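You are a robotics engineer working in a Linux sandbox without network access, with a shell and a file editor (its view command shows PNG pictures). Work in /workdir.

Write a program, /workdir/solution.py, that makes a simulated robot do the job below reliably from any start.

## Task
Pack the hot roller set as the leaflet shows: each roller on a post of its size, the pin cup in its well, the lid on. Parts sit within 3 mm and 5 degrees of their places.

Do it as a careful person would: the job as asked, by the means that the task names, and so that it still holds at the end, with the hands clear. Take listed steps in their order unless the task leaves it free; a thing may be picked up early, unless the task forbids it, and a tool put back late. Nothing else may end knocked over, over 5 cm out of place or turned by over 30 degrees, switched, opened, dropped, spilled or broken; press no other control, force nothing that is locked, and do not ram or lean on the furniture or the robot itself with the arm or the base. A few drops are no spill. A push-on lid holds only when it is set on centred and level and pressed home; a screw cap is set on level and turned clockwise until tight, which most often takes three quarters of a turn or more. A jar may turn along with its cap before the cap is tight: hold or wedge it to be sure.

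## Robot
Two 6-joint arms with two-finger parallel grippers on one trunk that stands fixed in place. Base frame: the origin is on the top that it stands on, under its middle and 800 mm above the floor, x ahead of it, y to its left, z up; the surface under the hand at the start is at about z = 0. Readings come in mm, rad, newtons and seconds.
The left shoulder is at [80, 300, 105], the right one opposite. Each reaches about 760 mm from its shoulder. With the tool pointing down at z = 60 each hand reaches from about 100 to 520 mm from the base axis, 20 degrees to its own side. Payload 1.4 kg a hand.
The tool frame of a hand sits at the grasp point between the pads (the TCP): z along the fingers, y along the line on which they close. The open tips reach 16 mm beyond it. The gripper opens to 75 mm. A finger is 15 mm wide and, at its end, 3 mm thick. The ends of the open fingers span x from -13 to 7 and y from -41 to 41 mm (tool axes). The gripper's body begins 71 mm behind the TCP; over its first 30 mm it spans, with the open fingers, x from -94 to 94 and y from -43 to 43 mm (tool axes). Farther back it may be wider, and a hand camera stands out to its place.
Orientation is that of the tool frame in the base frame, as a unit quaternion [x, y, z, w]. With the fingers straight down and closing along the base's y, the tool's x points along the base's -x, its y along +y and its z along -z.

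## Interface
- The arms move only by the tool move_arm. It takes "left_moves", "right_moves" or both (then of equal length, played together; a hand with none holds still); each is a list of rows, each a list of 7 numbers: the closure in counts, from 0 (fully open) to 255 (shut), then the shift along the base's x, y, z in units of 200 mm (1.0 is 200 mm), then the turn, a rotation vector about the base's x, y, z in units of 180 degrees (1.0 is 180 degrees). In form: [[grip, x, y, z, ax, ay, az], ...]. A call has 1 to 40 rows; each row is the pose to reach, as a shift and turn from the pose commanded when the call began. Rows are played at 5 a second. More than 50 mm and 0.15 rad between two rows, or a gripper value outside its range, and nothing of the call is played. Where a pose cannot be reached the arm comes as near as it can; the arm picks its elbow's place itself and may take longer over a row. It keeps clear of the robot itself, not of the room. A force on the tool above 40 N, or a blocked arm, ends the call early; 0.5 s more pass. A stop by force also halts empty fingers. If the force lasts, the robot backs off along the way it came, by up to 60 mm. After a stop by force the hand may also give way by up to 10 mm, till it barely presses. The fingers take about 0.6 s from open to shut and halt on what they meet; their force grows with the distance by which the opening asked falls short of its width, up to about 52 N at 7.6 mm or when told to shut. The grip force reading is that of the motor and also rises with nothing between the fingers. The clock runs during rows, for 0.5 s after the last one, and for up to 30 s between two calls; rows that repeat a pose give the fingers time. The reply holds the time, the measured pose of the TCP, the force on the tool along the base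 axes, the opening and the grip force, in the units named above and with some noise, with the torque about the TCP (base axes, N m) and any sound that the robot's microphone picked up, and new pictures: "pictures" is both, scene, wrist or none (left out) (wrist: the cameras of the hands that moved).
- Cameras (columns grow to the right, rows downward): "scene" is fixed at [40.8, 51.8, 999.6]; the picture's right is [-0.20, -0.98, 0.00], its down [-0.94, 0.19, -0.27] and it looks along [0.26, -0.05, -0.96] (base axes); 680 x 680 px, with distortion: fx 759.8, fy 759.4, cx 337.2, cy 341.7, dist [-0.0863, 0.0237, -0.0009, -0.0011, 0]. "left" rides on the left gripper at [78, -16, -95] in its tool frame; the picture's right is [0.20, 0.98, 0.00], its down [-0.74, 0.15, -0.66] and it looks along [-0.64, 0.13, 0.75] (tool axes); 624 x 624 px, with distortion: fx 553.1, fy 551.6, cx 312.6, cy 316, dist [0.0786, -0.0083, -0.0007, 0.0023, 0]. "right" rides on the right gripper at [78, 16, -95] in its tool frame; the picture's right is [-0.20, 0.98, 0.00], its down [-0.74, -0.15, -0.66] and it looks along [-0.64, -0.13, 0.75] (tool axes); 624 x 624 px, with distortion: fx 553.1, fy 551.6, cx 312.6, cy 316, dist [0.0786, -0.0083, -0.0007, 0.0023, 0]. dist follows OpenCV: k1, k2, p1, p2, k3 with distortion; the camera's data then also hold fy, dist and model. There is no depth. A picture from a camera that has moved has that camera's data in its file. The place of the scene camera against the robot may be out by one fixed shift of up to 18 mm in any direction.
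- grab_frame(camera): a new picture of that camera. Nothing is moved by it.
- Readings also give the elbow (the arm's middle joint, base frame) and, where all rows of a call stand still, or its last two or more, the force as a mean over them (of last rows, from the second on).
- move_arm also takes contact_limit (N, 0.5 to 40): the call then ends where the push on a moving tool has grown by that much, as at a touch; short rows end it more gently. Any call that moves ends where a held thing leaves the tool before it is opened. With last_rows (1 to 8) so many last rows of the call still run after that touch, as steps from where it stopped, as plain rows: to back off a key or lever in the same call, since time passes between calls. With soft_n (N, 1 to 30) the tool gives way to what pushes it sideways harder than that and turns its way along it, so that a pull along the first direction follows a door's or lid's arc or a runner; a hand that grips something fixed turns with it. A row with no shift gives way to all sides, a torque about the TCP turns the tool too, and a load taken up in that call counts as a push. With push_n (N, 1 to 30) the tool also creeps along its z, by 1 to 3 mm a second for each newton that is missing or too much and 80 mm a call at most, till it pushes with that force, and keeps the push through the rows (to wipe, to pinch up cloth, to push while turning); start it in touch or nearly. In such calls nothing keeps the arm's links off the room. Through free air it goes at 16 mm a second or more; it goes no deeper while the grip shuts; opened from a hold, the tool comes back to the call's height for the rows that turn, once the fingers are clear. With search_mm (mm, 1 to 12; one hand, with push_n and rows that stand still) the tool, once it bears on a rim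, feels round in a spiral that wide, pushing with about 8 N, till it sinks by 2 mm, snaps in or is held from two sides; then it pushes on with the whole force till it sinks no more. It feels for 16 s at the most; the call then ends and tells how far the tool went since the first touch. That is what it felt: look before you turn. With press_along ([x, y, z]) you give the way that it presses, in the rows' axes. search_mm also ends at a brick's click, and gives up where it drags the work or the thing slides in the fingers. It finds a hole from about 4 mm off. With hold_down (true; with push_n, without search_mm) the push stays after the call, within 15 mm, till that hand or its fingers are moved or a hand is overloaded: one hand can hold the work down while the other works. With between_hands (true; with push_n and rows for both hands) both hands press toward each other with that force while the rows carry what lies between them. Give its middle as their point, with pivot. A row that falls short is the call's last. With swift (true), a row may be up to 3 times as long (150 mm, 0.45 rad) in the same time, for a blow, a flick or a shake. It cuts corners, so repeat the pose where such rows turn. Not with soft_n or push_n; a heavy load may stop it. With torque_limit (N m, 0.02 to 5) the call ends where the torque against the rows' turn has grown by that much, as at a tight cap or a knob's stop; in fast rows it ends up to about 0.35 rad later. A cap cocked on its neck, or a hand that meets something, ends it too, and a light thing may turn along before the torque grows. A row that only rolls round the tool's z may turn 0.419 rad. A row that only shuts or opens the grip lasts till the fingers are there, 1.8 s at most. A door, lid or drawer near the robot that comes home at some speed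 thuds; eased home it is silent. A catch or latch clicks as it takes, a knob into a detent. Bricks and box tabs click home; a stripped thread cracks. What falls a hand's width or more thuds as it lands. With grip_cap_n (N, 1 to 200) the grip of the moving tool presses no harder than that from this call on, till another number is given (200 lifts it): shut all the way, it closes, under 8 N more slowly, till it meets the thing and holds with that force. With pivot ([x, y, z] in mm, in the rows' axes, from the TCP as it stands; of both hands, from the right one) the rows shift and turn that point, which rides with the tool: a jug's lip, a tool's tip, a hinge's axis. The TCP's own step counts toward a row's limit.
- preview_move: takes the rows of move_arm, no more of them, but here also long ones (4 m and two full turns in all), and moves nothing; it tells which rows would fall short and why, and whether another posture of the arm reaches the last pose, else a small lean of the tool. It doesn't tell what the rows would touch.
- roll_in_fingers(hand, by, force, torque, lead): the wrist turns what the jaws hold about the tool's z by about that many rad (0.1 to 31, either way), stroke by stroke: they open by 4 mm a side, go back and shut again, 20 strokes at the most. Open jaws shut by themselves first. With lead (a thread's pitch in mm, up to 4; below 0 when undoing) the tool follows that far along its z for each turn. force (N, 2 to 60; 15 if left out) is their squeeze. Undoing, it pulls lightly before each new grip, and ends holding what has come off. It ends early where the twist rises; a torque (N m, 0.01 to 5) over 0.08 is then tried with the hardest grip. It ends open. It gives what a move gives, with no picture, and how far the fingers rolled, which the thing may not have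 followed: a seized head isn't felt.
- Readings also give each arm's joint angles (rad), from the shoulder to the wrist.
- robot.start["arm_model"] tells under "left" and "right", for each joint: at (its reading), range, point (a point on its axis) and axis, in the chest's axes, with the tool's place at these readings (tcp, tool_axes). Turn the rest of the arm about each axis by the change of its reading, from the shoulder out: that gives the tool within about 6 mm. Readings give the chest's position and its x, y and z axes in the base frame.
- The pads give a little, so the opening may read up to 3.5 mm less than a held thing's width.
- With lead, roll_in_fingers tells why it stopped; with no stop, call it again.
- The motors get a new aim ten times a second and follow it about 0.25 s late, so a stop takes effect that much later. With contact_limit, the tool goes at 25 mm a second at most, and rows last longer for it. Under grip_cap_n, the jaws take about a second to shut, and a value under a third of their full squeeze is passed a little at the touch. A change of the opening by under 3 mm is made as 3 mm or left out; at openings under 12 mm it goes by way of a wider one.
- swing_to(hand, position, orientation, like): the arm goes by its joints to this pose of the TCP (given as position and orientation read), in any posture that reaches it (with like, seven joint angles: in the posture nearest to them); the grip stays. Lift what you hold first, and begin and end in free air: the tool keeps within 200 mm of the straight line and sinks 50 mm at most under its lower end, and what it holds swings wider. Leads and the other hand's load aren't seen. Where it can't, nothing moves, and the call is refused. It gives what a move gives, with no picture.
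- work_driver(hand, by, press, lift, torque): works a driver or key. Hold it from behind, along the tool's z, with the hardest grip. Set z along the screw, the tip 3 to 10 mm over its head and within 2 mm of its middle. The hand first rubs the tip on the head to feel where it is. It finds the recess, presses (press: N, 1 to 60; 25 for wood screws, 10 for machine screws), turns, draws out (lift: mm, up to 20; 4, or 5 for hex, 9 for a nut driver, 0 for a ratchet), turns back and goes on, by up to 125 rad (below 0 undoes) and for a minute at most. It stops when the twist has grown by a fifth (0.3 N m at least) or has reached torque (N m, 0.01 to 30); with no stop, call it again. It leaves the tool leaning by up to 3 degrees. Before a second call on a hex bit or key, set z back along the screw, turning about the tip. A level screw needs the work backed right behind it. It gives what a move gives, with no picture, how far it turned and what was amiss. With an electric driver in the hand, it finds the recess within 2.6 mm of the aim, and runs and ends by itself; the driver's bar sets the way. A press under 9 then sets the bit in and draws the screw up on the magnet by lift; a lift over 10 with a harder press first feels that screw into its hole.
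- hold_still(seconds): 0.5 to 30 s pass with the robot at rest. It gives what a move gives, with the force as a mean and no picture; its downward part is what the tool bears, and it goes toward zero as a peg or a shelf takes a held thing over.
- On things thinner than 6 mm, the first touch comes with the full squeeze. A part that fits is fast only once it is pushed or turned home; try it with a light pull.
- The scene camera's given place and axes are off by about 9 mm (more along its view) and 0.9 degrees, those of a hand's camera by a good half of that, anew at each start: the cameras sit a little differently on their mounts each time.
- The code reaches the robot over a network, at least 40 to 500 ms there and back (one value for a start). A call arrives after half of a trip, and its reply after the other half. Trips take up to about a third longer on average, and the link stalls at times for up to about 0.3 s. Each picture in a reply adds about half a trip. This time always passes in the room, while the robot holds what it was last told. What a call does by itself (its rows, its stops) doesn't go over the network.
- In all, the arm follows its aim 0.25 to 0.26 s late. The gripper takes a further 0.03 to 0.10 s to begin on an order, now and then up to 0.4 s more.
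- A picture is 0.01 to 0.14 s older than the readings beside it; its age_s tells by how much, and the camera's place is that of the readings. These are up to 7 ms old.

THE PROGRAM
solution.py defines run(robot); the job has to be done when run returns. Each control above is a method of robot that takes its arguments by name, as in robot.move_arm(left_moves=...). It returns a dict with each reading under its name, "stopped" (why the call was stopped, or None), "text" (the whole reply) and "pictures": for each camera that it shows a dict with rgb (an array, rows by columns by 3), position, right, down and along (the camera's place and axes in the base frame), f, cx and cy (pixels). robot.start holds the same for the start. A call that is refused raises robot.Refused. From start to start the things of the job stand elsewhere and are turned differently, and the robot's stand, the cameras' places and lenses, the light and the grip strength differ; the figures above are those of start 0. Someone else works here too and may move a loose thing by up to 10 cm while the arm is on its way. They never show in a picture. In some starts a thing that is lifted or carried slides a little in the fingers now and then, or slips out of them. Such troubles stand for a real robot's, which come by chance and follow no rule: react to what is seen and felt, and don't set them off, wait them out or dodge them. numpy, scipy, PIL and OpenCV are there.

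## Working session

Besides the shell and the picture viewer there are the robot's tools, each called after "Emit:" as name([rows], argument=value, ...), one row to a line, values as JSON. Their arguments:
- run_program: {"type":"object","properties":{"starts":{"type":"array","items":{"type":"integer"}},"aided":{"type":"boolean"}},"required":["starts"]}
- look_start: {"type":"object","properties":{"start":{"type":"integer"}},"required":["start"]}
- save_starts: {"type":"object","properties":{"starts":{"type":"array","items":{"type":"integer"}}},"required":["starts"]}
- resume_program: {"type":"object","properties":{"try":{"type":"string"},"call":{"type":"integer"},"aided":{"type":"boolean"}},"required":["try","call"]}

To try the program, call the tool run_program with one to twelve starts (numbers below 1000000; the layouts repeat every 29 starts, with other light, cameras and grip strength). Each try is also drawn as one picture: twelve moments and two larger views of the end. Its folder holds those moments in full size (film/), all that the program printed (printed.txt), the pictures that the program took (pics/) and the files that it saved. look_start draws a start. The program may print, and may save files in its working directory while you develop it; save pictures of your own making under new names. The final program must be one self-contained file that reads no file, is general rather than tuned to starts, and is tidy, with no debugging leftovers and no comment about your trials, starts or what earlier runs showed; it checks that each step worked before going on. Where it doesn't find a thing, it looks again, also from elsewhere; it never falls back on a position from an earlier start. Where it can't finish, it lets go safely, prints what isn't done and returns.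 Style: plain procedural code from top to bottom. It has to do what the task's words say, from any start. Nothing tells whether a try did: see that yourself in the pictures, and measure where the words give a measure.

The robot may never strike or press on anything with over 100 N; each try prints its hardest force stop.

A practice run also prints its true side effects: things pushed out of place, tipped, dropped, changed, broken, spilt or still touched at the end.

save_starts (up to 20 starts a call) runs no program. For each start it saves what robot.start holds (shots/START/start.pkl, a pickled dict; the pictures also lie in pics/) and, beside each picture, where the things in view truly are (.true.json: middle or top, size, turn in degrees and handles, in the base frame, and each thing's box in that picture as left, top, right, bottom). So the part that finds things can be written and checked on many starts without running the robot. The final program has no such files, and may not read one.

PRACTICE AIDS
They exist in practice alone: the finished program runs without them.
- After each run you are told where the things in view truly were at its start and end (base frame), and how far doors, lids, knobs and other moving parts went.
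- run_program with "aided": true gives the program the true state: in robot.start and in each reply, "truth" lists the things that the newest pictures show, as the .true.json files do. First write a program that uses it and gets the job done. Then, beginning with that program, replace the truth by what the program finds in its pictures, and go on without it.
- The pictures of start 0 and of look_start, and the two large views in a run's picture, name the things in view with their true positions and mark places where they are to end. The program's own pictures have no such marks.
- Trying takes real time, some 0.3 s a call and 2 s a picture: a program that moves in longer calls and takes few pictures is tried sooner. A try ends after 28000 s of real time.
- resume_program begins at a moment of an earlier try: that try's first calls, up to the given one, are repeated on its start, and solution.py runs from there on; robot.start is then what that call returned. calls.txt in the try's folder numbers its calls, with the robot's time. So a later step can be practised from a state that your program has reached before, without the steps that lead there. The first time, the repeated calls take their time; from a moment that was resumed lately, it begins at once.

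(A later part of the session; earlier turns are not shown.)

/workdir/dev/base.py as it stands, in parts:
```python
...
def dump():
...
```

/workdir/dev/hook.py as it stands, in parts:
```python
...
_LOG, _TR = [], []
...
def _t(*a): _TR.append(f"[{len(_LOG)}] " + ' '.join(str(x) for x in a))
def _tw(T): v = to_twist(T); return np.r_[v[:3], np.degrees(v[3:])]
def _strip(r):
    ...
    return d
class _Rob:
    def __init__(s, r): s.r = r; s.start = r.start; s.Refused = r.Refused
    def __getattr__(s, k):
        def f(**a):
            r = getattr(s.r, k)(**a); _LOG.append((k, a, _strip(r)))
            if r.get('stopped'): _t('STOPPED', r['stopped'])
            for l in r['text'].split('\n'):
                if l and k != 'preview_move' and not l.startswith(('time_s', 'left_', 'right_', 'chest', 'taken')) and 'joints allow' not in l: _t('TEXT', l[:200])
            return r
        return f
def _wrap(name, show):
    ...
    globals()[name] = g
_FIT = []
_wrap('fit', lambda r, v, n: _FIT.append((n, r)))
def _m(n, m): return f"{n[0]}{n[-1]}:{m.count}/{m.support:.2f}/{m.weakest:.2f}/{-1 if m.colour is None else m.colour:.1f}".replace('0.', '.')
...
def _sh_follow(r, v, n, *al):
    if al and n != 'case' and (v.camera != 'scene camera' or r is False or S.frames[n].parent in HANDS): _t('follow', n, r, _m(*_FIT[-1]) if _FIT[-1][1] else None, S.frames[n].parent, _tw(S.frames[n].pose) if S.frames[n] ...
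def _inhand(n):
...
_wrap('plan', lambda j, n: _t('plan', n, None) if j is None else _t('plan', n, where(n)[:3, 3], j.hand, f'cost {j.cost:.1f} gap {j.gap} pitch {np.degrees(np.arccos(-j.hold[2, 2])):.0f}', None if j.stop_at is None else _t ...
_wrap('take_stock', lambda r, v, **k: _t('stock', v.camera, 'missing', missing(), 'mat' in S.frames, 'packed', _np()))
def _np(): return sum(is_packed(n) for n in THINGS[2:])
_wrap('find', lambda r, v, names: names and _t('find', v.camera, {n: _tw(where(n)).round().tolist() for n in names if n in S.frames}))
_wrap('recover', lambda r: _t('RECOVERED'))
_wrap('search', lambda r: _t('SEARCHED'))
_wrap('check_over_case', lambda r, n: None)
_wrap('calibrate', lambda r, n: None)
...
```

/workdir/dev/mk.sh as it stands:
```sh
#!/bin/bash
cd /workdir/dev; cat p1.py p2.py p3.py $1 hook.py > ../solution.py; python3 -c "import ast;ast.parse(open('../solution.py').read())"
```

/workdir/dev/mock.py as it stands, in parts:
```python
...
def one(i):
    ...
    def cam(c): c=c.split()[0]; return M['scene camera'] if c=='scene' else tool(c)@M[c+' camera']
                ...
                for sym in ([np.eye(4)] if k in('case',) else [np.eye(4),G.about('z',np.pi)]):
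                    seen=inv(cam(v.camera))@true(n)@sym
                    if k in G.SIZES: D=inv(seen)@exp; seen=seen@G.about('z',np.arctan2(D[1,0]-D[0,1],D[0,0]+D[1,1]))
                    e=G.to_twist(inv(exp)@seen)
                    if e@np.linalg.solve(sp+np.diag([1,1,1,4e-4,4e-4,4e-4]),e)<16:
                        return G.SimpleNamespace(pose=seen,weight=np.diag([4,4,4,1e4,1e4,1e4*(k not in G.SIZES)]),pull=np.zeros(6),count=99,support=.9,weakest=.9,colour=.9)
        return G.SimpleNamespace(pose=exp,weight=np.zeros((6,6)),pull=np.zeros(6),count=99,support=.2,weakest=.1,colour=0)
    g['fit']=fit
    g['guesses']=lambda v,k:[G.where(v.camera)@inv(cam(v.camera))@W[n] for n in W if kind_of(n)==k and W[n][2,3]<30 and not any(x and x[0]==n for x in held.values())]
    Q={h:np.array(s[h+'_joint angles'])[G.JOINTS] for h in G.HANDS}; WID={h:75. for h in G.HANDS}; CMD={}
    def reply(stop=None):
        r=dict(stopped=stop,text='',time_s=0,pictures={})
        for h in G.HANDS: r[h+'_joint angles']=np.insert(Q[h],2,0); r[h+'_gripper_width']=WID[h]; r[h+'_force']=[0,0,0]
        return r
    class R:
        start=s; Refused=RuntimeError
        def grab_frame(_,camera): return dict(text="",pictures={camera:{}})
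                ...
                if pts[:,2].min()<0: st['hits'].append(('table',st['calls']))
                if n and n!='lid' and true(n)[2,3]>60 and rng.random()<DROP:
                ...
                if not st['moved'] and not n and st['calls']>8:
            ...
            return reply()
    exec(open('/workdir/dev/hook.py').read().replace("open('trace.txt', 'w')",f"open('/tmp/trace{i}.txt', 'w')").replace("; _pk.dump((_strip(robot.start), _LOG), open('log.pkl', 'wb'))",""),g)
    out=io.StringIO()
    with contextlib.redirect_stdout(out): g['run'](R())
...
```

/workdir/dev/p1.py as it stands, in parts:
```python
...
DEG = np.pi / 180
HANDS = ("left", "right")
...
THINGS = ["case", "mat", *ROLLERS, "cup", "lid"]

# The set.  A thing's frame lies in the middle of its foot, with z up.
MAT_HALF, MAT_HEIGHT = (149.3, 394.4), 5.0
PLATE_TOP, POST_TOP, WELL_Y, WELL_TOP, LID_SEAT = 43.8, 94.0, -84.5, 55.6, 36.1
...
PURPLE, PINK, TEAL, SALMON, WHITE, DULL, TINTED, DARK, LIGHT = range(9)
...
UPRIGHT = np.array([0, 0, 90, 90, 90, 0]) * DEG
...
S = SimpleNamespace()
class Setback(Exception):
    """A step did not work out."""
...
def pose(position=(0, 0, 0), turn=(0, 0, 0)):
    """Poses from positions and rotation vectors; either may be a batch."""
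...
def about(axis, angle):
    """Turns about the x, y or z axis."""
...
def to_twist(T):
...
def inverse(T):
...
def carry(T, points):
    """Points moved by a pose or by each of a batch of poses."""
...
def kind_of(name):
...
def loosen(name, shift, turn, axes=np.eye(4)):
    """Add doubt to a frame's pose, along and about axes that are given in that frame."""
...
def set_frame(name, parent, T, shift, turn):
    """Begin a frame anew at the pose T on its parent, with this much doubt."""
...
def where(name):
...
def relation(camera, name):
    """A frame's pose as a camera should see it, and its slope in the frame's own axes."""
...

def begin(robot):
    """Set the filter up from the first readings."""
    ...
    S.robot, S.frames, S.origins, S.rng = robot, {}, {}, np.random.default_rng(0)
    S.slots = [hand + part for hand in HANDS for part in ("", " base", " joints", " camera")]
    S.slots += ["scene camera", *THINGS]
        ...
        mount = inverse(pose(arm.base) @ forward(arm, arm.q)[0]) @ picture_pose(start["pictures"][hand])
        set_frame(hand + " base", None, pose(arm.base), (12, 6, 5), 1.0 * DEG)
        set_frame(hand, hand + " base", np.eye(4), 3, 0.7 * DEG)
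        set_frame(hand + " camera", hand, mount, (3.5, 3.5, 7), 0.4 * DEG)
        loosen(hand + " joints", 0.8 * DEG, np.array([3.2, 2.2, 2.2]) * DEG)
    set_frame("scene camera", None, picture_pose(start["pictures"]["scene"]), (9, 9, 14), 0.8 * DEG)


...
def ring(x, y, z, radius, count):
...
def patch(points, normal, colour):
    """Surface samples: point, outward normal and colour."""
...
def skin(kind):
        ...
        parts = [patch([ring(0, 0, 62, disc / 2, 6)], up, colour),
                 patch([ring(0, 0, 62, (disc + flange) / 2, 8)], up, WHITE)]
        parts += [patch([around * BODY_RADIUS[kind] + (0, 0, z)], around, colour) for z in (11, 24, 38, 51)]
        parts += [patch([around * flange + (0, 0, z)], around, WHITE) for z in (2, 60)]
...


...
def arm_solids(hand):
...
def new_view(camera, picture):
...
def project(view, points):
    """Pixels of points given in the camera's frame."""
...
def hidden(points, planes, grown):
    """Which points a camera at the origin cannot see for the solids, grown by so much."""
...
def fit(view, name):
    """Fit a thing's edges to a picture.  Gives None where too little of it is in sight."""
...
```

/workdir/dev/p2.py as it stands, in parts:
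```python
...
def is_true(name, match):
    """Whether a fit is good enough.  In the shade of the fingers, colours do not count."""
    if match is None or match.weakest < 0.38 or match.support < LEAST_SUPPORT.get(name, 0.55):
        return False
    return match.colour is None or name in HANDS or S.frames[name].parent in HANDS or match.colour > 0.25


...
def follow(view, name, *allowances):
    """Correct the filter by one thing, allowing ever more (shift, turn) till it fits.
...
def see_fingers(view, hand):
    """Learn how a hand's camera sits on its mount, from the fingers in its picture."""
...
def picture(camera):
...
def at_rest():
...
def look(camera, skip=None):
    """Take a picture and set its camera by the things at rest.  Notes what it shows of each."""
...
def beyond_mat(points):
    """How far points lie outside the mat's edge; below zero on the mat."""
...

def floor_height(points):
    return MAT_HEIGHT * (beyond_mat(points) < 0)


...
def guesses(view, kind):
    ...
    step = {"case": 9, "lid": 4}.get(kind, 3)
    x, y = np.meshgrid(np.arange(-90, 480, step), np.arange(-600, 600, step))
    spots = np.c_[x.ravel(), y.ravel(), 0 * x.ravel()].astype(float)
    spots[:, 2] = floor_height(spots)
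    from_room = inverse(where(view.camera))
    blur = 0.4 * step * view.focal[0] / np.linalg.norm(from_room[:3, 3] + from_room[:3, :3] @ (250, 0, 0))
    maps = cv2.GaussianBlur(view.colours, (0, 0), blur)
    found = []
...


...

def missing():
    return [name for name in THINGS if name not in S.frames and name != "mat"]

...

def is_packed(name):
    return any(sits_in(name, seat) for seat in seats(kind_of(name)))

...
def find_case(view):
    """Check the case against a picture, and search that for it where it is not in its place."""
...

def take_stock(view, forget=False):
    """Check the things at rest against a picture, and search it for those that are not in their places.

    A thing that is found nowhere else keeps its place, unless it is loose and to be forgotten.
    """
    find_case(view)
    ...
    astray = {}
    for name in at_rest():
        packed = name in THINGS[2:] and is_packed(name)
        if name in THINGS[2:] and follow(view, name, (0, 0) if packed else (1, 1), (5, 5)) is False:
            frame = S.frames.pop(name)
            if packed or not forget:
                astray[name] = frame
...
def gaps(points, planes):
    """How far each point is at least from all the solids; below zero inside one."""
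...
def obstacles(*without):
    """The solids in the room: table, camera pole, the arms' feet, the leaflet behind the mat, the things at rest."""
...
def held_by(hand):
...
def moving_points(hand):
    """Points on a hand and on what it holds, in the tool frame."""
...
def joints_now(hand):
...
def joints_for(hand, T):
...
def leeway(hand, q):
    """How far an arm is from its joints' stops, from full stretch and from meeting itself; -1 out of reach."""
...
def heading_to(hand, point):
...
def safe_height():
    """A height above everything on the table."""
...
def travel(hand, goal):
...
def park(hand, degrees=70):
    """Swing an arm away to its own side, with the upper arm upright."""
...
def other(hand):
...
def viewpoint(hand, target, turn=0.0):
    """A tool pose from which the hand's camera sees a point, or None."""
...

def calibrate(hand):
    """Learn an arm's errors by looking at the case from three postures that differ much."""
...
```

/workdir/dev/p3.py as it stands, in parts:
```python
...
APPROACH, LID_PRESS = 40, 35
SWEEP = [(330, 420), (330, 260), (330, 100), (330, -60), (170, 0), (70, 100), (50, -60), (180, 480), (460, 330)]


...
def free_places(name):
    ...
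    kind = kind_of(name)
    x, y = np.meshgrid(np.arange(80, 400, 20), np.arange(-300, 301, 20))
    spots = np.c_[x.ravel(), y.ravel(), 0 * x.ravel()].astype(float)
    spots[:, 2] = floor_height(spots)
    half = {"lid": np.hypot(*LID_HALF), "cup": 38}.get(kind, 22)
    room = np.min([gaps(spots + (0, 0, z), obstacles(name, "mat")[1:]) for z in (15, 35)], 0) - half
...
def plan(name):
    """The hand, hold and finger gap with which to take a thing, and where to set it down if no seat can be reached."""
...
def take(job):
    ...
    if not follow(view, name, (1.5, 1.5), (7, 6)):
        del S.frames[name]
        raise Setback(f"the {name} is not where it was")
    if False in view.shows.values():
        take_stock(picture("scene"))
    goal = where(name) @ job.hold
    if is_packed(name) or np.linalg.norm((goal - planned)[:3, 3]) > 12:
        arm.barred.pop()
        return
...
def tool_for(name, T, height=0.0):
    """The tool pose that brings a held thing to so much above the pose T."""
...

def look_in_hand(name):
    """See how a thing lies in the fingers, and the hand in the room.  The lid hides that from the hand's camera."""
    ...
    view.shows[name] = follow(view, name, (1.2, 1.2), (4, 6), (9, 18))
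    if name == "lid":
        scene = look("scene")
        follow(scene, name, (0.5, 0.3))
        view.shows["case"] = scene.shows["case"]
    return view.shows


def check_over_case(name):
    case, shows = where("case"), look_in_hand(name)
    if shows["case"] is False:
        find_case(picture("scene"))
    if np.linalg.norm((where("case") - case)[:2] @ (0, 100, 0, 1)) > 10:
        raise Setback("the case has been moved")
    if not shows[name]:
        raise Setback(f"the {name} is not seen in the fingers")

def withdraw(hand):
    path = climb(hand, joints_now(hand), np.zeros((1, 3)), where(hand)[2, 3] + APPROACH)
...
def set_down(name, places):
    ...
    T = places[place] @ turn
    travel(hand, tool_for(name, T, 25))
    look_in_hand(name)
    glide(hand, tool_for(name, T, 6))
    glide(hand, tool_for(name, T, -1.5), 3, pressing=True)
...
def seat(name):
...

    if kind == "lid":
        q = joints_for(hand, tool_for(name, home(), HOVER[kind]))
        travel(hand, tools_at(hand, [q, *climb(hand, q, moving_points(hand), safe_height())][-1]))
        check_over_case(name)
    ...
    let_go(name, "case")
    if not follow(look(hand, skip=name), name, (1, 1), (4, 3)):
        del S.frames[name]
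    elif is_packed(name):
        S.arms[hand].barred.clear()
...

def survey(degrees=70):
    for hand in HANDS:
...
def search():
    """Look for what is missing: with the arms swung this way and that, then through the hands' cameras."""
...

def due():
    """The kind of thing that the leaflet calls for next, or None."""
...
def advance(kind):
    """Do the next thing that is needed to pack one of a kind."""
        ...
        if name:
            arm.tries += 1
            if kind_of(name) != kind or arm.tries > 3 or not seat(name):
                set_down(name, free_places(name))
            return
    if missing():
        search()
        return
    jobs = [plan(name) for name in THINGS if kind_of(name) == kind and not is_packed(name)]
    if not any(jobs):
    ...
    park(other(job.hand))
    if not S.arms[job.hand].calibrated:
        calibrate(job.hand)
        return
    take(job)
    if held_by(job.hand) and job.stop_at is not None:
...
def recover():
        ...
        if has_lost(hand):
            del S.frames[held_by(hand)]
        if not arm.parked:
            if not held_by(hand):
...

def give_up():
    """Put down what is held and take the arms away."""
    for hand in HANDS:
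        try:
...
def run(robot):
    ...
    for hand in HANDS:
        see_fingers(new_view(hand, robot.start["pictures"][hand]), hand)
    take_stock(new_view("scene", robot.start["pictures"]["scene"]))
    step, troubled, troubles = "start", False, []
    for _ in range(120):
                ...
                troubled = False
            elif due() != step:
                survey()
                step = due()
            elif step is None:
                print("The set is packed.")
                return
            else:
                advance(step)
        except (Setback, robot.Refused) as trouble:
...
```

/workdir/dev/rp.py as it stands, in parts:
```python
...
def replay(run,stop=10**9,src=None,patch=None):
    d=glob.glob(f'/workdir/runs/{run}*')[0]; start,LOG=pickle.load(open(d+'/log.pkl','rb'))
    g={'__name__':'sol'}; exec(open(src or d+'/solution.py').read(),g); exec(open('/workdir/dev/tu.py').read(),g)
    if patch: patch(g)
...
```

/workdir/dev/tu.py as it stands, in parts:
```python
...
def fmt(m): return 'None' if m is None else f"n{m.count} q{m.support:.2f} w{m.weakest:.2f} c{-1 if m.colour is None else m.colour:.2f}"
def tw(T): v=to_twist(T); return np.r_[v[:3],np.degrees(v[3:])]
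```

View /tmp/a.png

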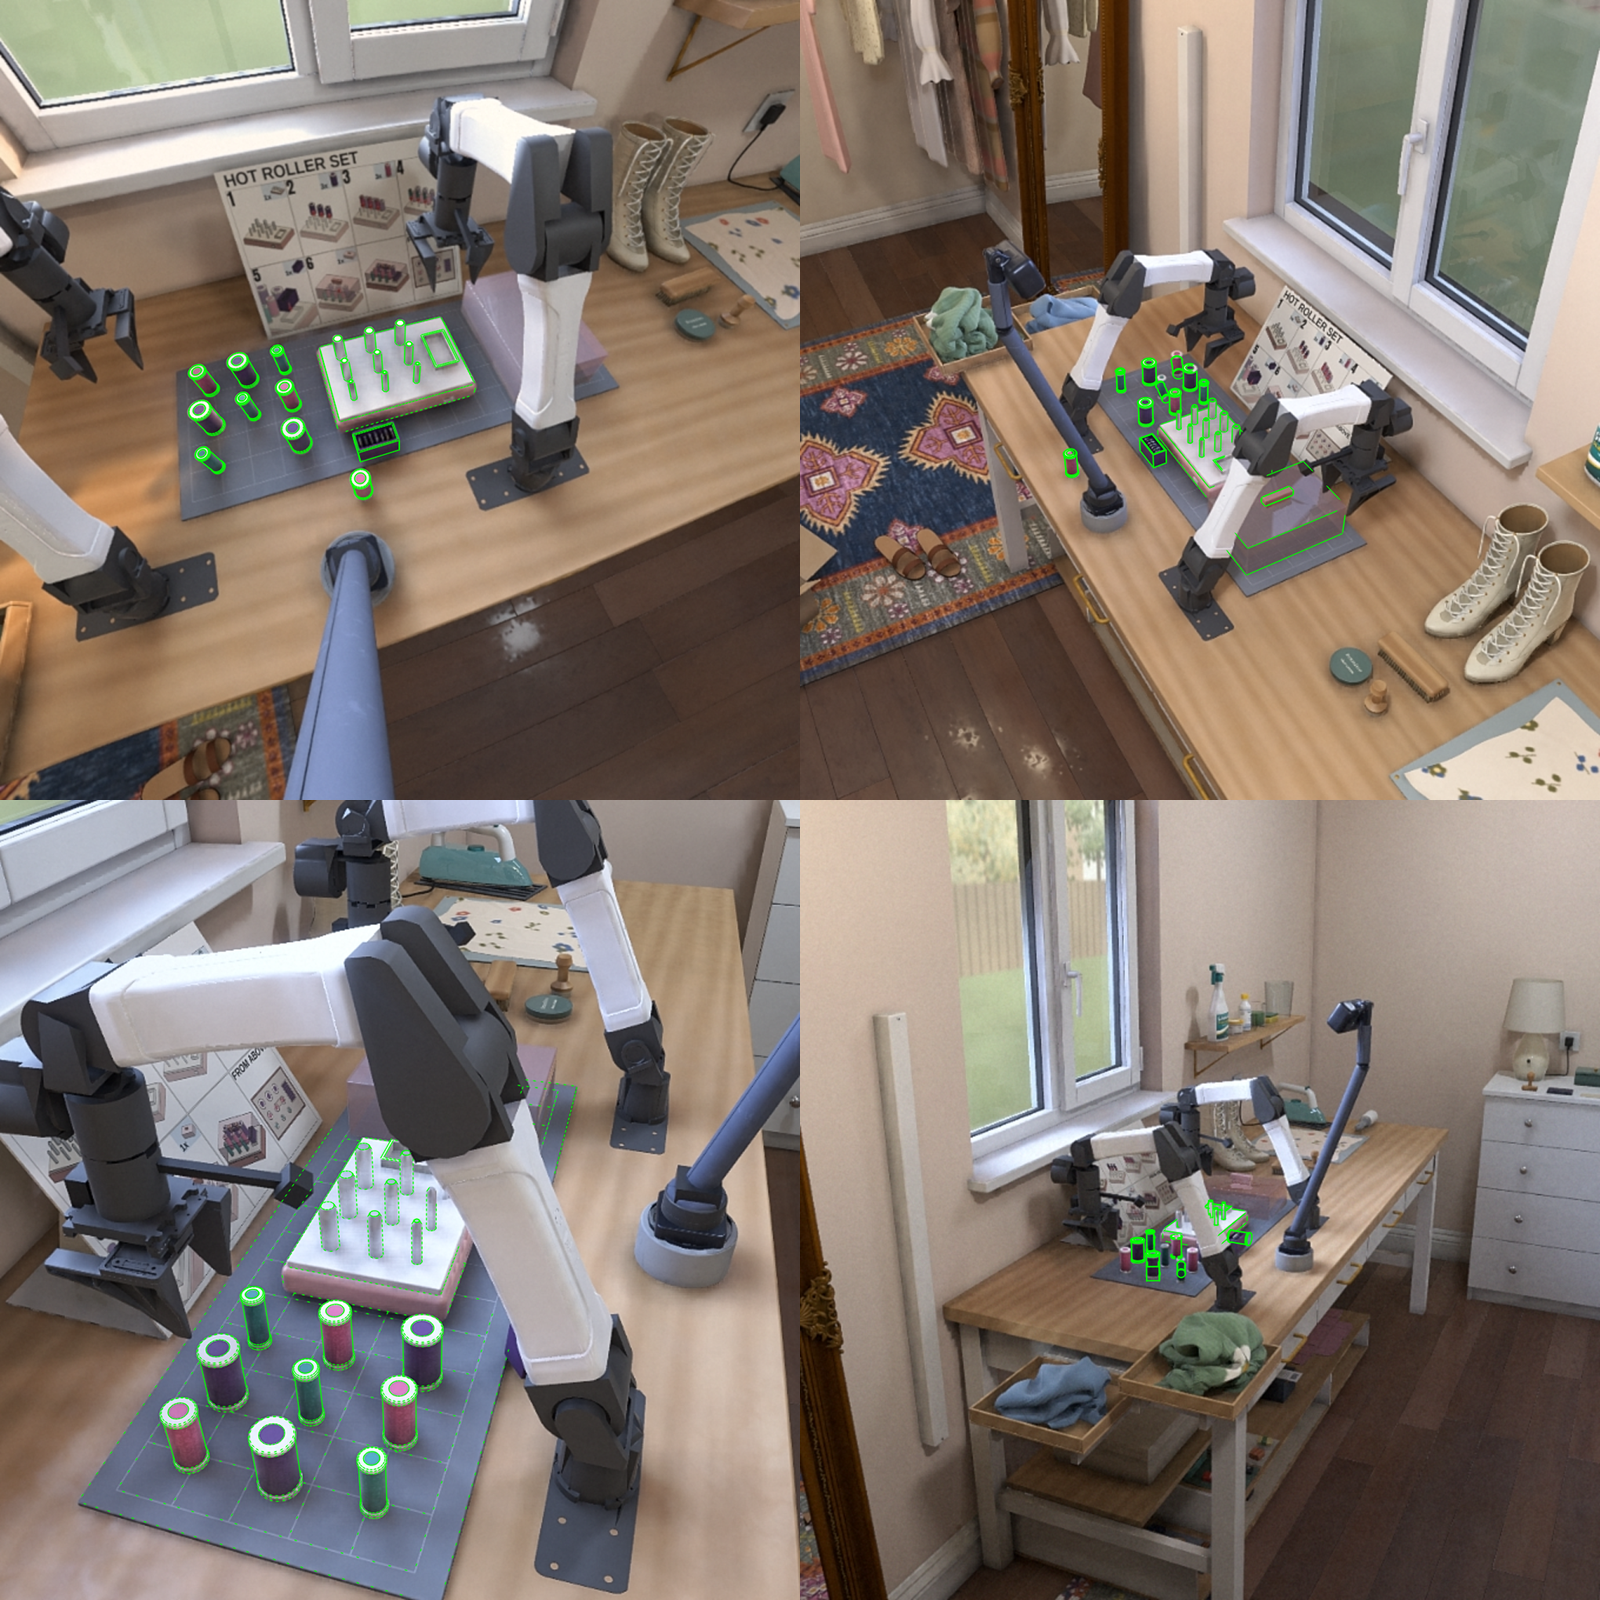

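```bash
cd /workdir/dev && export OMP_NUM_THREADS=1 OPENBLAS_NUM_THREADS=1; cat > /tmp/q.py <<'E'
import sys; sys.path.insert(0,'/workdir/dev')
from rp import *
g=replay('012_start10',159); S=g['S']
p=dict(g['RUNLOG'][159][2]['pictures']['right']); 
fs=sorted(glob.glob(g['DIR']+'/pics/*right.png')); print(fs[1]); p['rgb']=np.array(Image.open(fs[1]).convert('RGB'))
pickle.dump((S.frames,S.cov,S.arms,S.slots,p),open('/tmp/st.pkl','wb'))
E
python3 /tmp/q.py; cat > /tmp/q2.py <<'E'
exec(open('p1.py').read()); exec(open('p2.py').read()); exec(open('p3.py').read()); exec(open('tu.py').read())
S.frames,S.cov,S.arms,S.slots,p=pickle.load(open('/tmp/st.pkl','rb'))
v=new_view('right',p); exp,slope=relation(v.camera,'case'); sp=slope@S.cov@slope.T; print(np.sqrt(np.diag(sp))*[1,1,1,57,57,57])
for k in range(14):
    S.rng=np.random.default_rng(k); t=time.time(); m=fit(v,'case'); e=to_twist(inverse(exp)@m.pose); print(fmt(m),tw(inverse(exp)@m.pose),round(e@np.linalg.solve(sp,e),1),round(time.time()-t,1))
E
python3 /tmp/q2.py
```

```text
/workdir/runs/012_start10/pics/194_right.png
[24.31 23.74 14.87  3.27  2.93  2.67]
n194 q0.63 w0.56 c0.90 [ 7.22 18.27  4.1   1.51 -0.21 -4.65] 5.9 0.1
n191 q0.63 w0.57 c0.90 [ 7.19 18.21  4.02  1.46 -0.2  -4.65] 6.0 0.1
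n188 q0.64 w0.57 c0.90 [ 7.28 18.12  3.81  1.35 -0.28 -4.65] 6.1 0.1
n199 q0.49 w0.45 c0.92 [ 4.13 18.01  6.28  1.85  1.38 -4.23] 5.9 0.1
n186 q0.65 w0.58 c0.89 [ 7.32 18.01  3.55  1.21 -0.3  -4.66] 6.3 0.1
n186 q0.65 w0.58 c0.89 [ 7.31 18.01  3.56  1.21 -0.29 -4.66] 6.3 0.2
n190 q0.63 w0.57 c0.90 [ 7.21 18.22  4.    1.46 -0.2  -4.66] 6.0 0.2
n190 q0.63 w0.57 c0.90 [ 7.2  18.19  4.16  1.48 -0.24 -4.66] 5.9 0.1
n201 q0.48 w0.45 c0.92 [ 4.1  18.05  6.25  1.86  1.42 -4.24] 5.9 0.1
n188 q0.64 w0.57 c0.90 [ 7.2  18.21  4.14  1.49 -0.23 -4.67] 5.9 0.1
n233 q0.59 w0.58 c0.89 [ 3.32 16.24 10.75  3.3   1.26 -4.35] 4.8 0.1
n188 q0.64 w0.58 c0.90 [ 7.26 18.23  4.06  1.48 -0.26 -4.66] 5.9 0.1
n188 q0.63 w0.57 c0.90 [ 7.22 18.2   4.07  1.46 -0.24 -4.66] 6.0 0.1
n186 q0.65 w0.58 c0.89 [ 7.32 18.01  3.61  1.23 -0.31 -4.66] 6.3 0.1
```

```bash
cd /workdir/dev && python3 - <<'E'
def sub(s,a,b):
    assert s.count(a)==1,(s.count(a),a)
    return s.replace(a,b)
s=open('p1.py').read()
s=sub(s,'''        set_frame(hand + " base", None, pose(arm.base), (12, 6, 5), 1.0 * DEG)
        set_frame(hand, hand + " base", np.eye(4), 3, 0.7 * DEG)
        set_frame(hand + " camera", hand, mount, (3.5, 3.5, 7), 0.4 * DEG)
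        loosen(hand + " joints", 0.8 * DEG, np.array([3.2, 2.2, 2.2]) * DEG)
''','''        set_frame(hand + " base", None, pose(arm.base), 0, 0)
        set_frame(hand, hand + " base", np.eye(4), 3, 0.7 * DEG)
        set_frame(hand + " camera", hand, mount, (3.5, 3.5, 7), 0.4 * DEG)
        doubt_arm(hand, 1.0)
''')
s=sub(s,'''def begin(robot):''','''def doubt_arm(hand, share):
    loosen(hand + " base", share * np.array([12, 6, 5]), share * DEG)
    loosen(hand + " joints", share * 0.8 * DEG, share * np.array([3.2, 2.2, 2.2]) * DEG)


def begin(robot):''')
s=sub(s,"    S.slots = [hand + part","    S.focus = TABLE_MIDDLE\n    S.slots = [hand + part")
s=sub(s,'''# The set.  A thing''','''# The part of the table that the arms can work on.
TABLE_X, TABLE_Y, TABLE_MIDDLE = (-60, 450), (-540, 540), np.array([280.0, 0, 0])

# The set.  A thing''')
s=sub(s,'''                 patch([ring(0, 0, 62, (disc + flange) / 2, 8)], up, WHITE)]
''','''                 patch([ring(0, 0, 62, (disc + flange) / 2, 8)], up, WHITE),
                 patch([ring(0, 0, 0, disc / 2, 6)], (0, 0, -1), DARK),
                 patch([ring(0, 0, 0, (disc + flange) / 2, 8)], (0, 0, -1), WHITE)]
''')
open('p1.py','w').write(s)

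s=open('p2.py').read()
s=sub(s,'''    """Whether a fit is good enough.  In the shade of the fingers, colours do not count."""''','''    """Whether a fit is good enough.  Colours do not count in the shade of the fingers, nor on the shiny lid."""''')
s=sub(s,"name in HANDS or S.frames[name].parent in HANDS or","name in (*HANDS, \"lid\") or S.frames[name].parent in HANDS or")
s=sub(s,'''    x, y = np.meshgrid(np.arange(-90, 480, step), np.arange(-600, 600, step))
    spots = np.c_[x.ravel(), y.ravel(), 0 * x.ravel()].astype(float)
    spots[:, 2] = floor_height(spots)
    from_room = inverse(where(view.camera))
    blur = 0.4 * step * view.focal[0] / np.linalg.norm(from_room[:3, 3] + from_room[:3, :3] @ (250, 0, 0))
''','''    spots, eye = table_spots(step, 40), where(view.camera)
    from_room = inverse(eye)
    blur = 0.4 * step * view.focal[0] * max(-eye[2, 2], 0.3) / eye[2, 3]
''')
s=sub(s,'''def floor_height(points):
    return MAT_HEIGHT * (beyond_mat(points) < 0)
''','''def table_spots(step, border=0):
    """A grid of points on the table and the mat."""
    x, y = np.meshgrid(*(np.arange(low - border, high + border + 1, step) for low, high in (TABLE_X, TABLE_Y)))
    spots = np.c_[x.ravel(), y.ravel(), 0 * x.ravel()].astype(float)
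    spots[:, 2] = MAT_HEIGHT * (beyond_mat(spots) < 0)
    return spots
''')
s=sub(s,'''def missing():''','''def forget(name):
    """Give up a thing's place.  The search for it will begin there."""
    S.focus = where(name)[:3, 3] * (1, 1, 0)
    del S.frames[name]


def missing():''')
s=sub(s,'''def take_stock(view, forget=False):
    """Check the things at rest against a picture, and search it for those that are not in their places.

    A thing that is found nowhere else keeps its place, unless it is loose and to be forgotten.
    """''','''def take_stock(view, strict=False):
    """Check the things at rest against a picture, and search it for those that are not in their places.

    A thing that is found nowhere else keeps its place, unless it is loose and the check is strict.
    """''')
s=sub(s,"if packed or not forget:","if packed or not strict:")
s=sub(s,'''    for name in at_rest():
        packed = name in THINGS[2:] and is_packed(name)
        if name in THINGS[2:] and follow(view, name, (0, 0) if packed else (1, 1), (5, 5)) is False:
''','''    for name in at_rest()[1:]:
        packed = name != "mat" and is_packed(name)
        if name == "mat":
            follow(view, name)
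        elif follow(view, name, (0, 0) if packed else (1, 1), (5, 5)) is False:
''')
a=s.index('def calibrate(hand)')
s=s[:a]+'''def overview(hand, target):
    """A tool pose from which the hand's camera looks down on a point, and how awkward that is."""
    around, slant, spin = (grid.ravel() * DEG for grid in np.mgrid[0:360:30, 5:36:10, 0:360:15])
    eyes = (pose(target) @ about("z", around) @ about("y", np.pi - slant) @ about("z", spin)
            @ pose((0, 0, -380)) @ about("x", -12 * DEG))
    tools = eyes @ inverse(S.frames[hand + " camera"].pose)
    q = joints_for(hand, tools)
    cost = (slant / 0.3) ** 2 + ((q[:, 4] - UPRIGHT[4]) / 0.6) ** 2 + (q[:, 5] / 1.6) ** 2 + S.rng.random(len(q))
    fair = np.flatnonzero(leeway(hand, q) > 0.14)
    points, solids_about = moving_points(hand), obstacles()
    for n in fair[np.argsort(cost[fair])]:
        moved = carry(tools[n], points)
        if moved[:, 2].min() > safe_height() and moved[:, 0].max() < TABLE_X[1] and gaps(moved, solids_about).min() > 30:
            return cost[n] + 2 * bool(S.arms[hand].parked), hand, tools[n]
    return np.inf, hand, None


def look_down(target, hands=HANDS):
    """Take stock of what lies round a point, with the hand that gets there best.  Gives its picture, or None."""
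    _, hand, T = min((overview(hand, target) for hand in hands), key=lambda option: option[0])
    if T is None:
        return None
    park(other(hand))
    travel(hand, T)
    view = picture(hand)
    if not held_by(hand):
        see_fingers(view, hand)
    take_stock(view, strict=S.arms[hand].calibrated)
    return view


def sweep(done, hands=HANDS):
    """Look down on the table part by part, outward from the focus, until done() or all of it has been seen."""
    spots = table_spots(30) + (0, 0, 30)
    near = np.linalg.norm(spots[:, None] - spots, axis=2) < 110
    worth = np.exp(-np.linalg.norm((spots - S.focus) * (1, 0.6, 0), axis=1) / 130)
    while worth.any() and not done():
        best = np.argmax((near @ worth) * (worth > 0))
        view = look_down(spots[best], hands)
        worth[np.linalg.norm(spots - spots[best], axis=1) < 65] = 0
        if view:
            points = carry(inverse(where(view.camera)), spots)
            inside = (np.abs(project(view, points) - view.size / 2) < 0.42 * view.size).all(1)
            arms = np.concatenate([arm_solids(hand) for hand in HANDS]) @ where(view.camera)
            worth[inside & ~hidden(points, arms, 4)] = 0
    return done()


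def calibrate(hand):
    """Learn an arm's errors by looking at the case from three postures that differ much."""
    arm, case = S.arms[hand], where("case")
    park(other(hand))
    views = [viewpoint(hand, carry(case, np.array([[0, y, PLATE_TOP]]))[0], turn * DEG)
             for y in (0, 80, -80) for turn in (0, 35, -35)]
    views, visited, seen = [T for T in views if T is not None], [], 0
    while views and seen < 3:
        apart = [min((np.linalg.norm(joints_for(hand, T) - q) for q in visited), default=0) for T in views]
        travel(hand, views.pop(int(np.argmax(apart))))
        visited.append(joints_now(hand))
        shown = look(hand).shows["case"]
        if shown is False:
            doubt_arm(hand, 0.7)
        seen = 0 if shown is False else seen + bool(shown)
    if seen < 2 or not arm.fingers_seen:
        raise Setback(f"the {hand} hand's camera does not find the case and the fingers")
    arm.calibrated = True
'''
open('p2.py','w').write(s)

s=open('p3.py').read()
s=sub(s,'''    x, y = np.meshgrid(np.arange(80, 400, 20), np.arange(-300, 301, 20))
    spots = np.c_[x.ravel(), y.ravel(), 0 * x.ravel()].astype(float)
    spots[:, 2] = floor_height(spots)
''','''    spots = table_spots(20, -60)
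''')
s=sub(s,'''        del S.frames[name]
        raise Setback(f"the {name} is not where it was")
    if False in view.shows.values():
        take_stock(picture("scene"))
''','''        forget(name)
        raise Setback(f"the {name} is not where it was")
    if False in view.shows.values():
        take_stock(view)
''')
s=sub(s,'''    if name == "lid":
        scene = look("scene")
        follow(scene, name, (0.5, 0.3))
        view.shows["case"] = scene.shows["case"]
    return view.shows
''','''    if name == "lid" and not S.arms[other(S.frames[name].parent)].parked:
        side = look(other(S.frames[name].parent))
        follow(side, name, (0.5, 0.3), (2, 1))
        view.shows["case"] = side.shows["case"]
    return view.shows


def watch_case(hand):
    """Set a hand's camera beside the case, clear of the lid that the other hand will bring."""
    case, side = where("case"), np.sign(S.arms[hand].base[1])
    axis = case[:3, 1] * side * np.sign(case[1, 1])
    target = case[:3, 3] + 135 * axis + (0, 0, 30)
    T = viewpoint(hand, target, np.arctan2(-axis[1], -axis[0]) - heading_to(hand, target))
    if T is not None:
        travel(hand, T)
''')
s=sub(s,'''    case, shows = where("case"), look_in_hand(name)
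    if shows["case"] is False:
        find_case(picture("scene"))
    if np.linalg.norm((where("case") - case)[:2] @ (0, 100, 0, 1)) > 10:
        raise Setback("the case has been moved")
''','''    shows = look_in_hand(name)
    if shows["case"] is False and sum(seen is True for other, seen in shows.items() if is_packed(other)) < 2:
        S.focus = where("case")[:3, 3]
        raise Setback("the case is not where it was")
''')
s=sub(s,'''    if kind == "lid":
        q = joints_for''','''    if kind == "lid":
        watch_case(other(hand))
        q = joints_for''')
s=sub(s,'''(1, 1), (4, 3)):
        del S.frames[name]
''','''(1, 1), (4, 3)):
        forget(name)
''')
s=sub(s,"SWEEP = [(330, 420), (330, 260), (330, 100), (330, -60), (170, 0), (70, 100), (50, -60), (180, 480), (460, 330)]\n","")
a=s.index('def survey('); b=s.index('def due(')
s=s[:a]+'''def get_bearings():
    """Find the case, learn both arms' errors from it, and find all that is missing."""
    if "case" not in S.frames and not any(sweep(lambda: "case" in S.frames, [hand]) for hand in HANDS):
        raise Setback("the case is not to be found")
    for hand in sorted(HANDS, key=lambda hand: bool(S.arms[hand].parked)):
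        if not S.arms[hand].calibrated:
            calibrate(hand)
    if not sweep(lambda: not missing()):
        for hand in HANDS:
            park(hand)
        take_stock(look("scene"))
    if missing():
        raise Setback(f"the {missing()[0]} is not to be found")


'''+s[b:]
s=sub(s,'''    if missing():
        search()
        return
''','''    if missing() or not all(arm.calibrated for arm in S.arms.values()):
        get_bearings()
        return
''')
s=sub(s,'''    if not S.arms[job.hand].calibrated:
        calibrate(job.hand)
        return
''','')
s=sub(s,"            del S.frames[held_by(hand)]\n","            forget(held_by(hand))\n")
s=sub(s,'''    take_stock(picture("scene"))


def give_up''','''

def give_up''')
s=sub(s,'''    take_stock(new_view("scene", robot.start["pictures"]["scene"]))
''','')
s=sub(s,'''            elif due() != step:
                survey()
                step = due()
            elif step is None:
''','''            elif due() is None:
                for hand in HANDS:
                    park(hand)
''')
s=sub(s,'''    step, troubled, troubles = "start", False, []''','''    troubled, troubles = False, []''')
s=sub(s,"advance(step)","advance(due())")
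open('p3.py','w').write(s)
s=open('p2.py').read()
s=sub(s,'''def is_packed(name):
    return any(''','''def is_packed(name):
    return name in THINGS[2:] and any(''')
s=sub(s,'packed = name != "mat" and is_packed(name)','packed = is_packed(name)')
open('p2.py','w').write(s)
s=open('hook.py').read()
s=s.replace("_wrap('search'","_wrap('get_bearings'").replace("'taken'))","'taken', 'head pan'))")
s=sub(s,"            r = getattr(s.r, k)(**a);","            if k == 'grab_frame' or (_LOG and _LOG[-1][0] == 'grab_frame'): _SNAP[len(_LOG)] = _snap()\n            r = getattr(s.r, k)(**a);")
s=sub(s,"class _Rob:","_SNAP = {}\ndef _snap(): return _pk.dumps({k: v for k, v in vars(S).items() if k != 'robot'})\nclass _Rob:")
s=sub(s,"_pk.dump((_strip(robot.start), _LOG), open('log.pkl', 'wb'))","_pk.dump((_strip(robot.start), _LOG), open('log.pkl', 'wb'))\n        _SNAP[len(_LOG)] = _snap(); __import__('gzip').open('snap.pkl', 'wb').write(_pk.dumps(_SNAP))")
open('hook.py','w').write(s)
s=open('mock.py').read()
s=sub(s,'''open('log.pkl', 'wb'))",""),g)''','''open('log.pkl', 'wb'))","").replace("__import__('gzip')","#").replace("_SNAP[len(_LOG)] = _snap(); #","#"),g)''')
s=sub(s,"for n in W if kind_of(n)==k and W[n][2,3]<30 and","for n in W if kind_of(n)==k and W[n][2,3]<30 and (abs(G.project(v,(inv(cam(v.camera))@W[n])[:3,3])-v.size/2)<.45*v.size).all() and")
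open('mock.py','w').write(s)
E
time python3 mock.py 0 24; head -48 /tmp/trace24.txt | cut -c1-140
```

```text
0 OK drops 0 hits 0 [] | The set is packed.; calls 204 pics 58 packed 11 setbacks 0; 
24 OK drops 0 hits 0 [] | The set is packed.; calls 202 pics 58 packed 11 setbacks 0; 
[1] travel right [ 166.1 -591.5  180. ] err [ 0.1  0.  -0.  -0.   0.   0. ] F[0 0 0] w75.0 t0
[2] travel left [218.4  55.4 283.1] err [ 0.1  0.   0.   0.   0.  -0. ] F[0 0 0] w75.0 t0
[3] find left camera {'case': [303.0, 50.0, 5.0, -0.0, 0.0, 0.0]}
[3] follow mat True mt:99/.90/.90/.9 None [303.  50.   5.  -0.   0.  -0.]
[3] find left camera {'medium roller 1': [303.0, 240.0, 5.0, -0.0, 0.0, 0.0], 'small roller 1': [383.0, 240.0, 5.0, -0.0, 0.0, 0.0], 'cup': 
[3] stock left camera missing ['large roller 1', 'large roller 2', 'large roller 3', 'medium roller 2', 'medium roller 3', 'small roller 2',
[4] travel left [282.3  94.2 160. ] err [-0. -0. -0. -0. -0.  0.] F[0 0 0] w75.0 t0
[5] look left ok ce mt BAD 
[6] travel left [207.8  18.9 190. ] err [ 0. -0. -0.  0.  0.  0.] F[0 0 0] w75.0 t0
[7] look left ok ce mt BAD 
[8] travel left [316.4  76.2 190. ] err [-0.  0.  0. -0.  0. -0.] F[0 0 0] w75.0 t0
[9] look left ok ce mt BAD 
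[11] travel left [166.1 591.1 180. ] err [ 0. -0. -0.  0.  0.  0.] F[0 0 0] w75.0 t0
[12] travel right [256.1 -45.2 190. ] err [ 0.  0.  0.  0. -0.  0.] F[0 0 0] w75.0 t0
[13] look right ok ce mt s1 BAD 
[14] travel right [243.1  83.9 160. ] err [ 0. -0. -0. -0. -0. -0.] F[0 0 0] w75.0 t0
[15] look right ok ce mt m1 s1 BAD 
[16] travel right [334.  -25.8 190. ] err [-0.  0.  0. -0.  0.  0.] F[0 0 0] w75.0 t0
[17] look right ok ce mt m1 s1 cp BAD 
[19] travel right [209.2 -22.9 287.1] err [-0.  0. -0. -0. -0.  0.] F[0 0 0] w75.0 t0
[20] follow medium roller 1 None None None [303. 240.   5.  -0.   0.   0.]
[20] follow small roller 1 None None None [383. 240.   5.  -0.   0.   0.]
[20] follow cup True cp:99/.90/.90/.9 None [181. 120.   5.   0.  -0. -90.]
[20] find right camera {'lid': [303.0, -215.0, 5.0, -0.0, -0.0, -0.0]}
[20] stock right camera missing ['large roller 1', 'large roller 2', 'large roller 3', 'medium roller 2', 'medium roller 3', 'small roller 2
[21] travel right [218.9 101.8 282.4] err [-0.  0. -0. -0. -0.  0.] F[0 0 0] w75.0 t0
[22] follow medium roller 1 True m1:99/.90/.90/.9 None [303. 240.   5.  -0.   0.   0.]
[22] follow small roller 1 True s1:99/.90/.90/.9 None [383. 240.   5.  -0.   0.   0.]
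[22] follow cup True cp:99/.90/.90/.9 None [181. 120.   5.   0.  -0. -90.]
[22] follow lid None None None [ 303. -215.    5.   -0.   -0.    0.]
[22] find right camera {'large roller 1': [223.0, 240.0, 5.0, -0.0, -0.0, 0.0], 'large roller 2': [383.0, 310.0, 5.0, -0.0, -0.0, 0.0], 'med
[22] stock right camera missing ['large roller 3', 'medium roller 3', 'small roller 3'] True packed 0
[24] travel right [ 166.1 -591.5  180. ] err [-0. -0.  0. -0.  0. -0.] F[0 0 0] w75.0 t0
[26] travel left [ 133.  -136.2  278.1] err [ 0.  -0.   0.1  0.   0.   0. ] F[0 0 0] w75.0 t0
[27] follow large roller 1 None None None [223. 240.   5.  -0.  -0.   0.]
[27] follow large roller 2 None None None [383. 310.   5.  -0.  -0.   0.]
[27] follow medium roller 1 None None None [303. 240.   5.  -0.   0.   0.]
[27] follow medium roller 2 None None None [383. 380.   5.  -0.  -0.   0.]
[27] follow small roller 1 None None None [383. 240.   5.  -0.   0.   0.]
[27] follow small roller 2 None None None [303. 310.   5.  -0.  -0.   0.]
[27] follow cup None None None [181. 120.   5.   0.  -0. -90.]
[27] follow lid True ld:99/.90/.90/.9 None [ 303. -215.    5.   -0.   -0.    0.]
[27] find left camera {}
[27] stock left camera missing ['large roller 3', 'medium roller 3', 'small roller 3'] True packed 0
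[29] travel left [166.1 591.1 180. ] err [-0.  -0.1 -0.  -0.   0.   0. ] F[0 0 0] w75.0 t0
[31] travel right [197.1 197.8 237.9] err [ 0.  0. -0. -0. -0.  0.] F[0 0 0] w75.0 t0
[32] follow large roller 1 True l1:99/.90/.90/.9 None [223. 240.   5.   0.  -0.   0.]
[32] follow large roller 2 True l2:99/.90/.90/.9 None [383. 310.   5.  -0.  -0.   0.]
real	0m14.677s
user	0m28.531s
sys	0m0.367s
```

```bash
cd /workdir/dev && python3 - <<'E'
def sub(s,a,b):
    assert s.count(a)==1,(s.count(a),a)
    return s.replace(a,b)
s=open('p3.py').read()
a=s.index('def look_in_hand'); b=s.index('def watch_case')
s=s[:a]+'''def look_at(name, *allowances):
    """Look at a thing with each hand that is about.  Gives what the pictures show, a sighting before a miss."""
    shows = {}
    for hand in sorted(HANDS, key=lambda hand: not held_by(hand)):
        if not S.arms[hand].parked:
            view = look(hand, skip=name)
            view.shows[name] = follow(view, name, *allowances)
            shows.update({key: seen for key, seen in view.shows.items() if seen is not None and not shows.get(key)})
    return shows


def look_in_hand(name):
    """Learn how a held thing lies over the case."""
    hand, shows = S.frames[name].parent, look_at(name, (1.2, 1.2), (4, 6), (9, 18))
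    if shows.get("case") is False and sum(seen for key, seen in shows.items() if is_packed(key)) < 2:
        doubt_arm(hand, 0.15)
        look_down(where("case")[:3, 3], [other(hand)])
        raise Setback("the case is not where it was")
    if not shows.get(name):
        raise Setback(f"the {name} is not seen in the fingers")


'''+s[b:]
a=s.index('def check_over_case'); b=s.index('def withdraw')
s=s[:a]+s[b:]
s=sub(s,'''    travel(hand, tool_for(name, T, 25))
    look_in_hand(name)
''','''    travel(hand, tool_for(name, T, 25))
    look_at(name, (1.2, 1.2), (4, 6), (9, 18))
''')
s=s.replace('check_over_case(name)','look_in_hand(name)')
s=sub(s,"if not follow(look(hand, skip=name), name, (1, 1), (4, 3)):","if not look_at(name, (1, 1), (4, 3)).get(name):")
s=sub(s,'''            arm.tries += 1
''','''            arm.tries += 1
            park(other(hand))
''')
s=sub(s,'''    jobs = [plan(name)''','''    if kind == "lid":
        look_down(where("case")[:3, 3])
        if missing() or due() != kind:
            return
    jobs = [plan(name)''')
open('p3.py','w').write(s)
s=open('hook.py').read()
s=s.replace("_wrap('check_over_case'","_wrap('look_in_hand'").replace("(v.camera != 'scene camera' or r is False or S.frames[n].parent in HANDS)","(r is False or not _IN_STOCK)")
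s=sub(s,"_FIT = []\n","_FIT = []; _IN_STOCK = []\n_ts = take_stock\ndef take_stock(*a, **k):\n    _IN_STOCK.append(1); _ts(*a, **k); _IN_STOCK.clear()\n")
s=sub(s,"'missing', missing(), 'mat' in S.frames","'missing', ' '.join(n[0] + n[-1] for n in missing()), 'mat' in S.frames")
s=sub(s,"_t('find', v.camera, {n: _tw(where(n)).round().tolist() for n in names if n in S.frames})","any(n in S.frames for n in names) and _t('find', v.camera, ' '.join(f\"{n[0]}{n[-1]}{where(n)[:3, 3].round().astype(int).tolist()}{'LYING' * int(where(n)[2, 2] < .5)}\".replace(' ', '') for n in names if n in S.frames))")
open('hook.py','w').write(s)
E
cat > x4.py <<'E'

def run(robot):
    begin(robot)
    for hand in HANDS:
        see_fingers(new_view(hand, robot.start["pictures"][hand]), hand)
    try:
        get_bearings()
    except Setback as e:
        print(e)
    _t('DONE'); S.focus = TABLE_MIDDLE
    n = len(_LOG)
    sweep(lambda: len(_LOG) > n + 22)
E
python3 mock.py 0 3; ./mk.sh x4.py
```

```text
0 OK drops 0 hits 0 [] | The set is packed.; calls 207 pics 60 packed 11 setbacks 0; 
3 OK drops 0 hits 0 [] | The set is packed.; calls 219 pics 64 packed 11 setbacks 0; 
```

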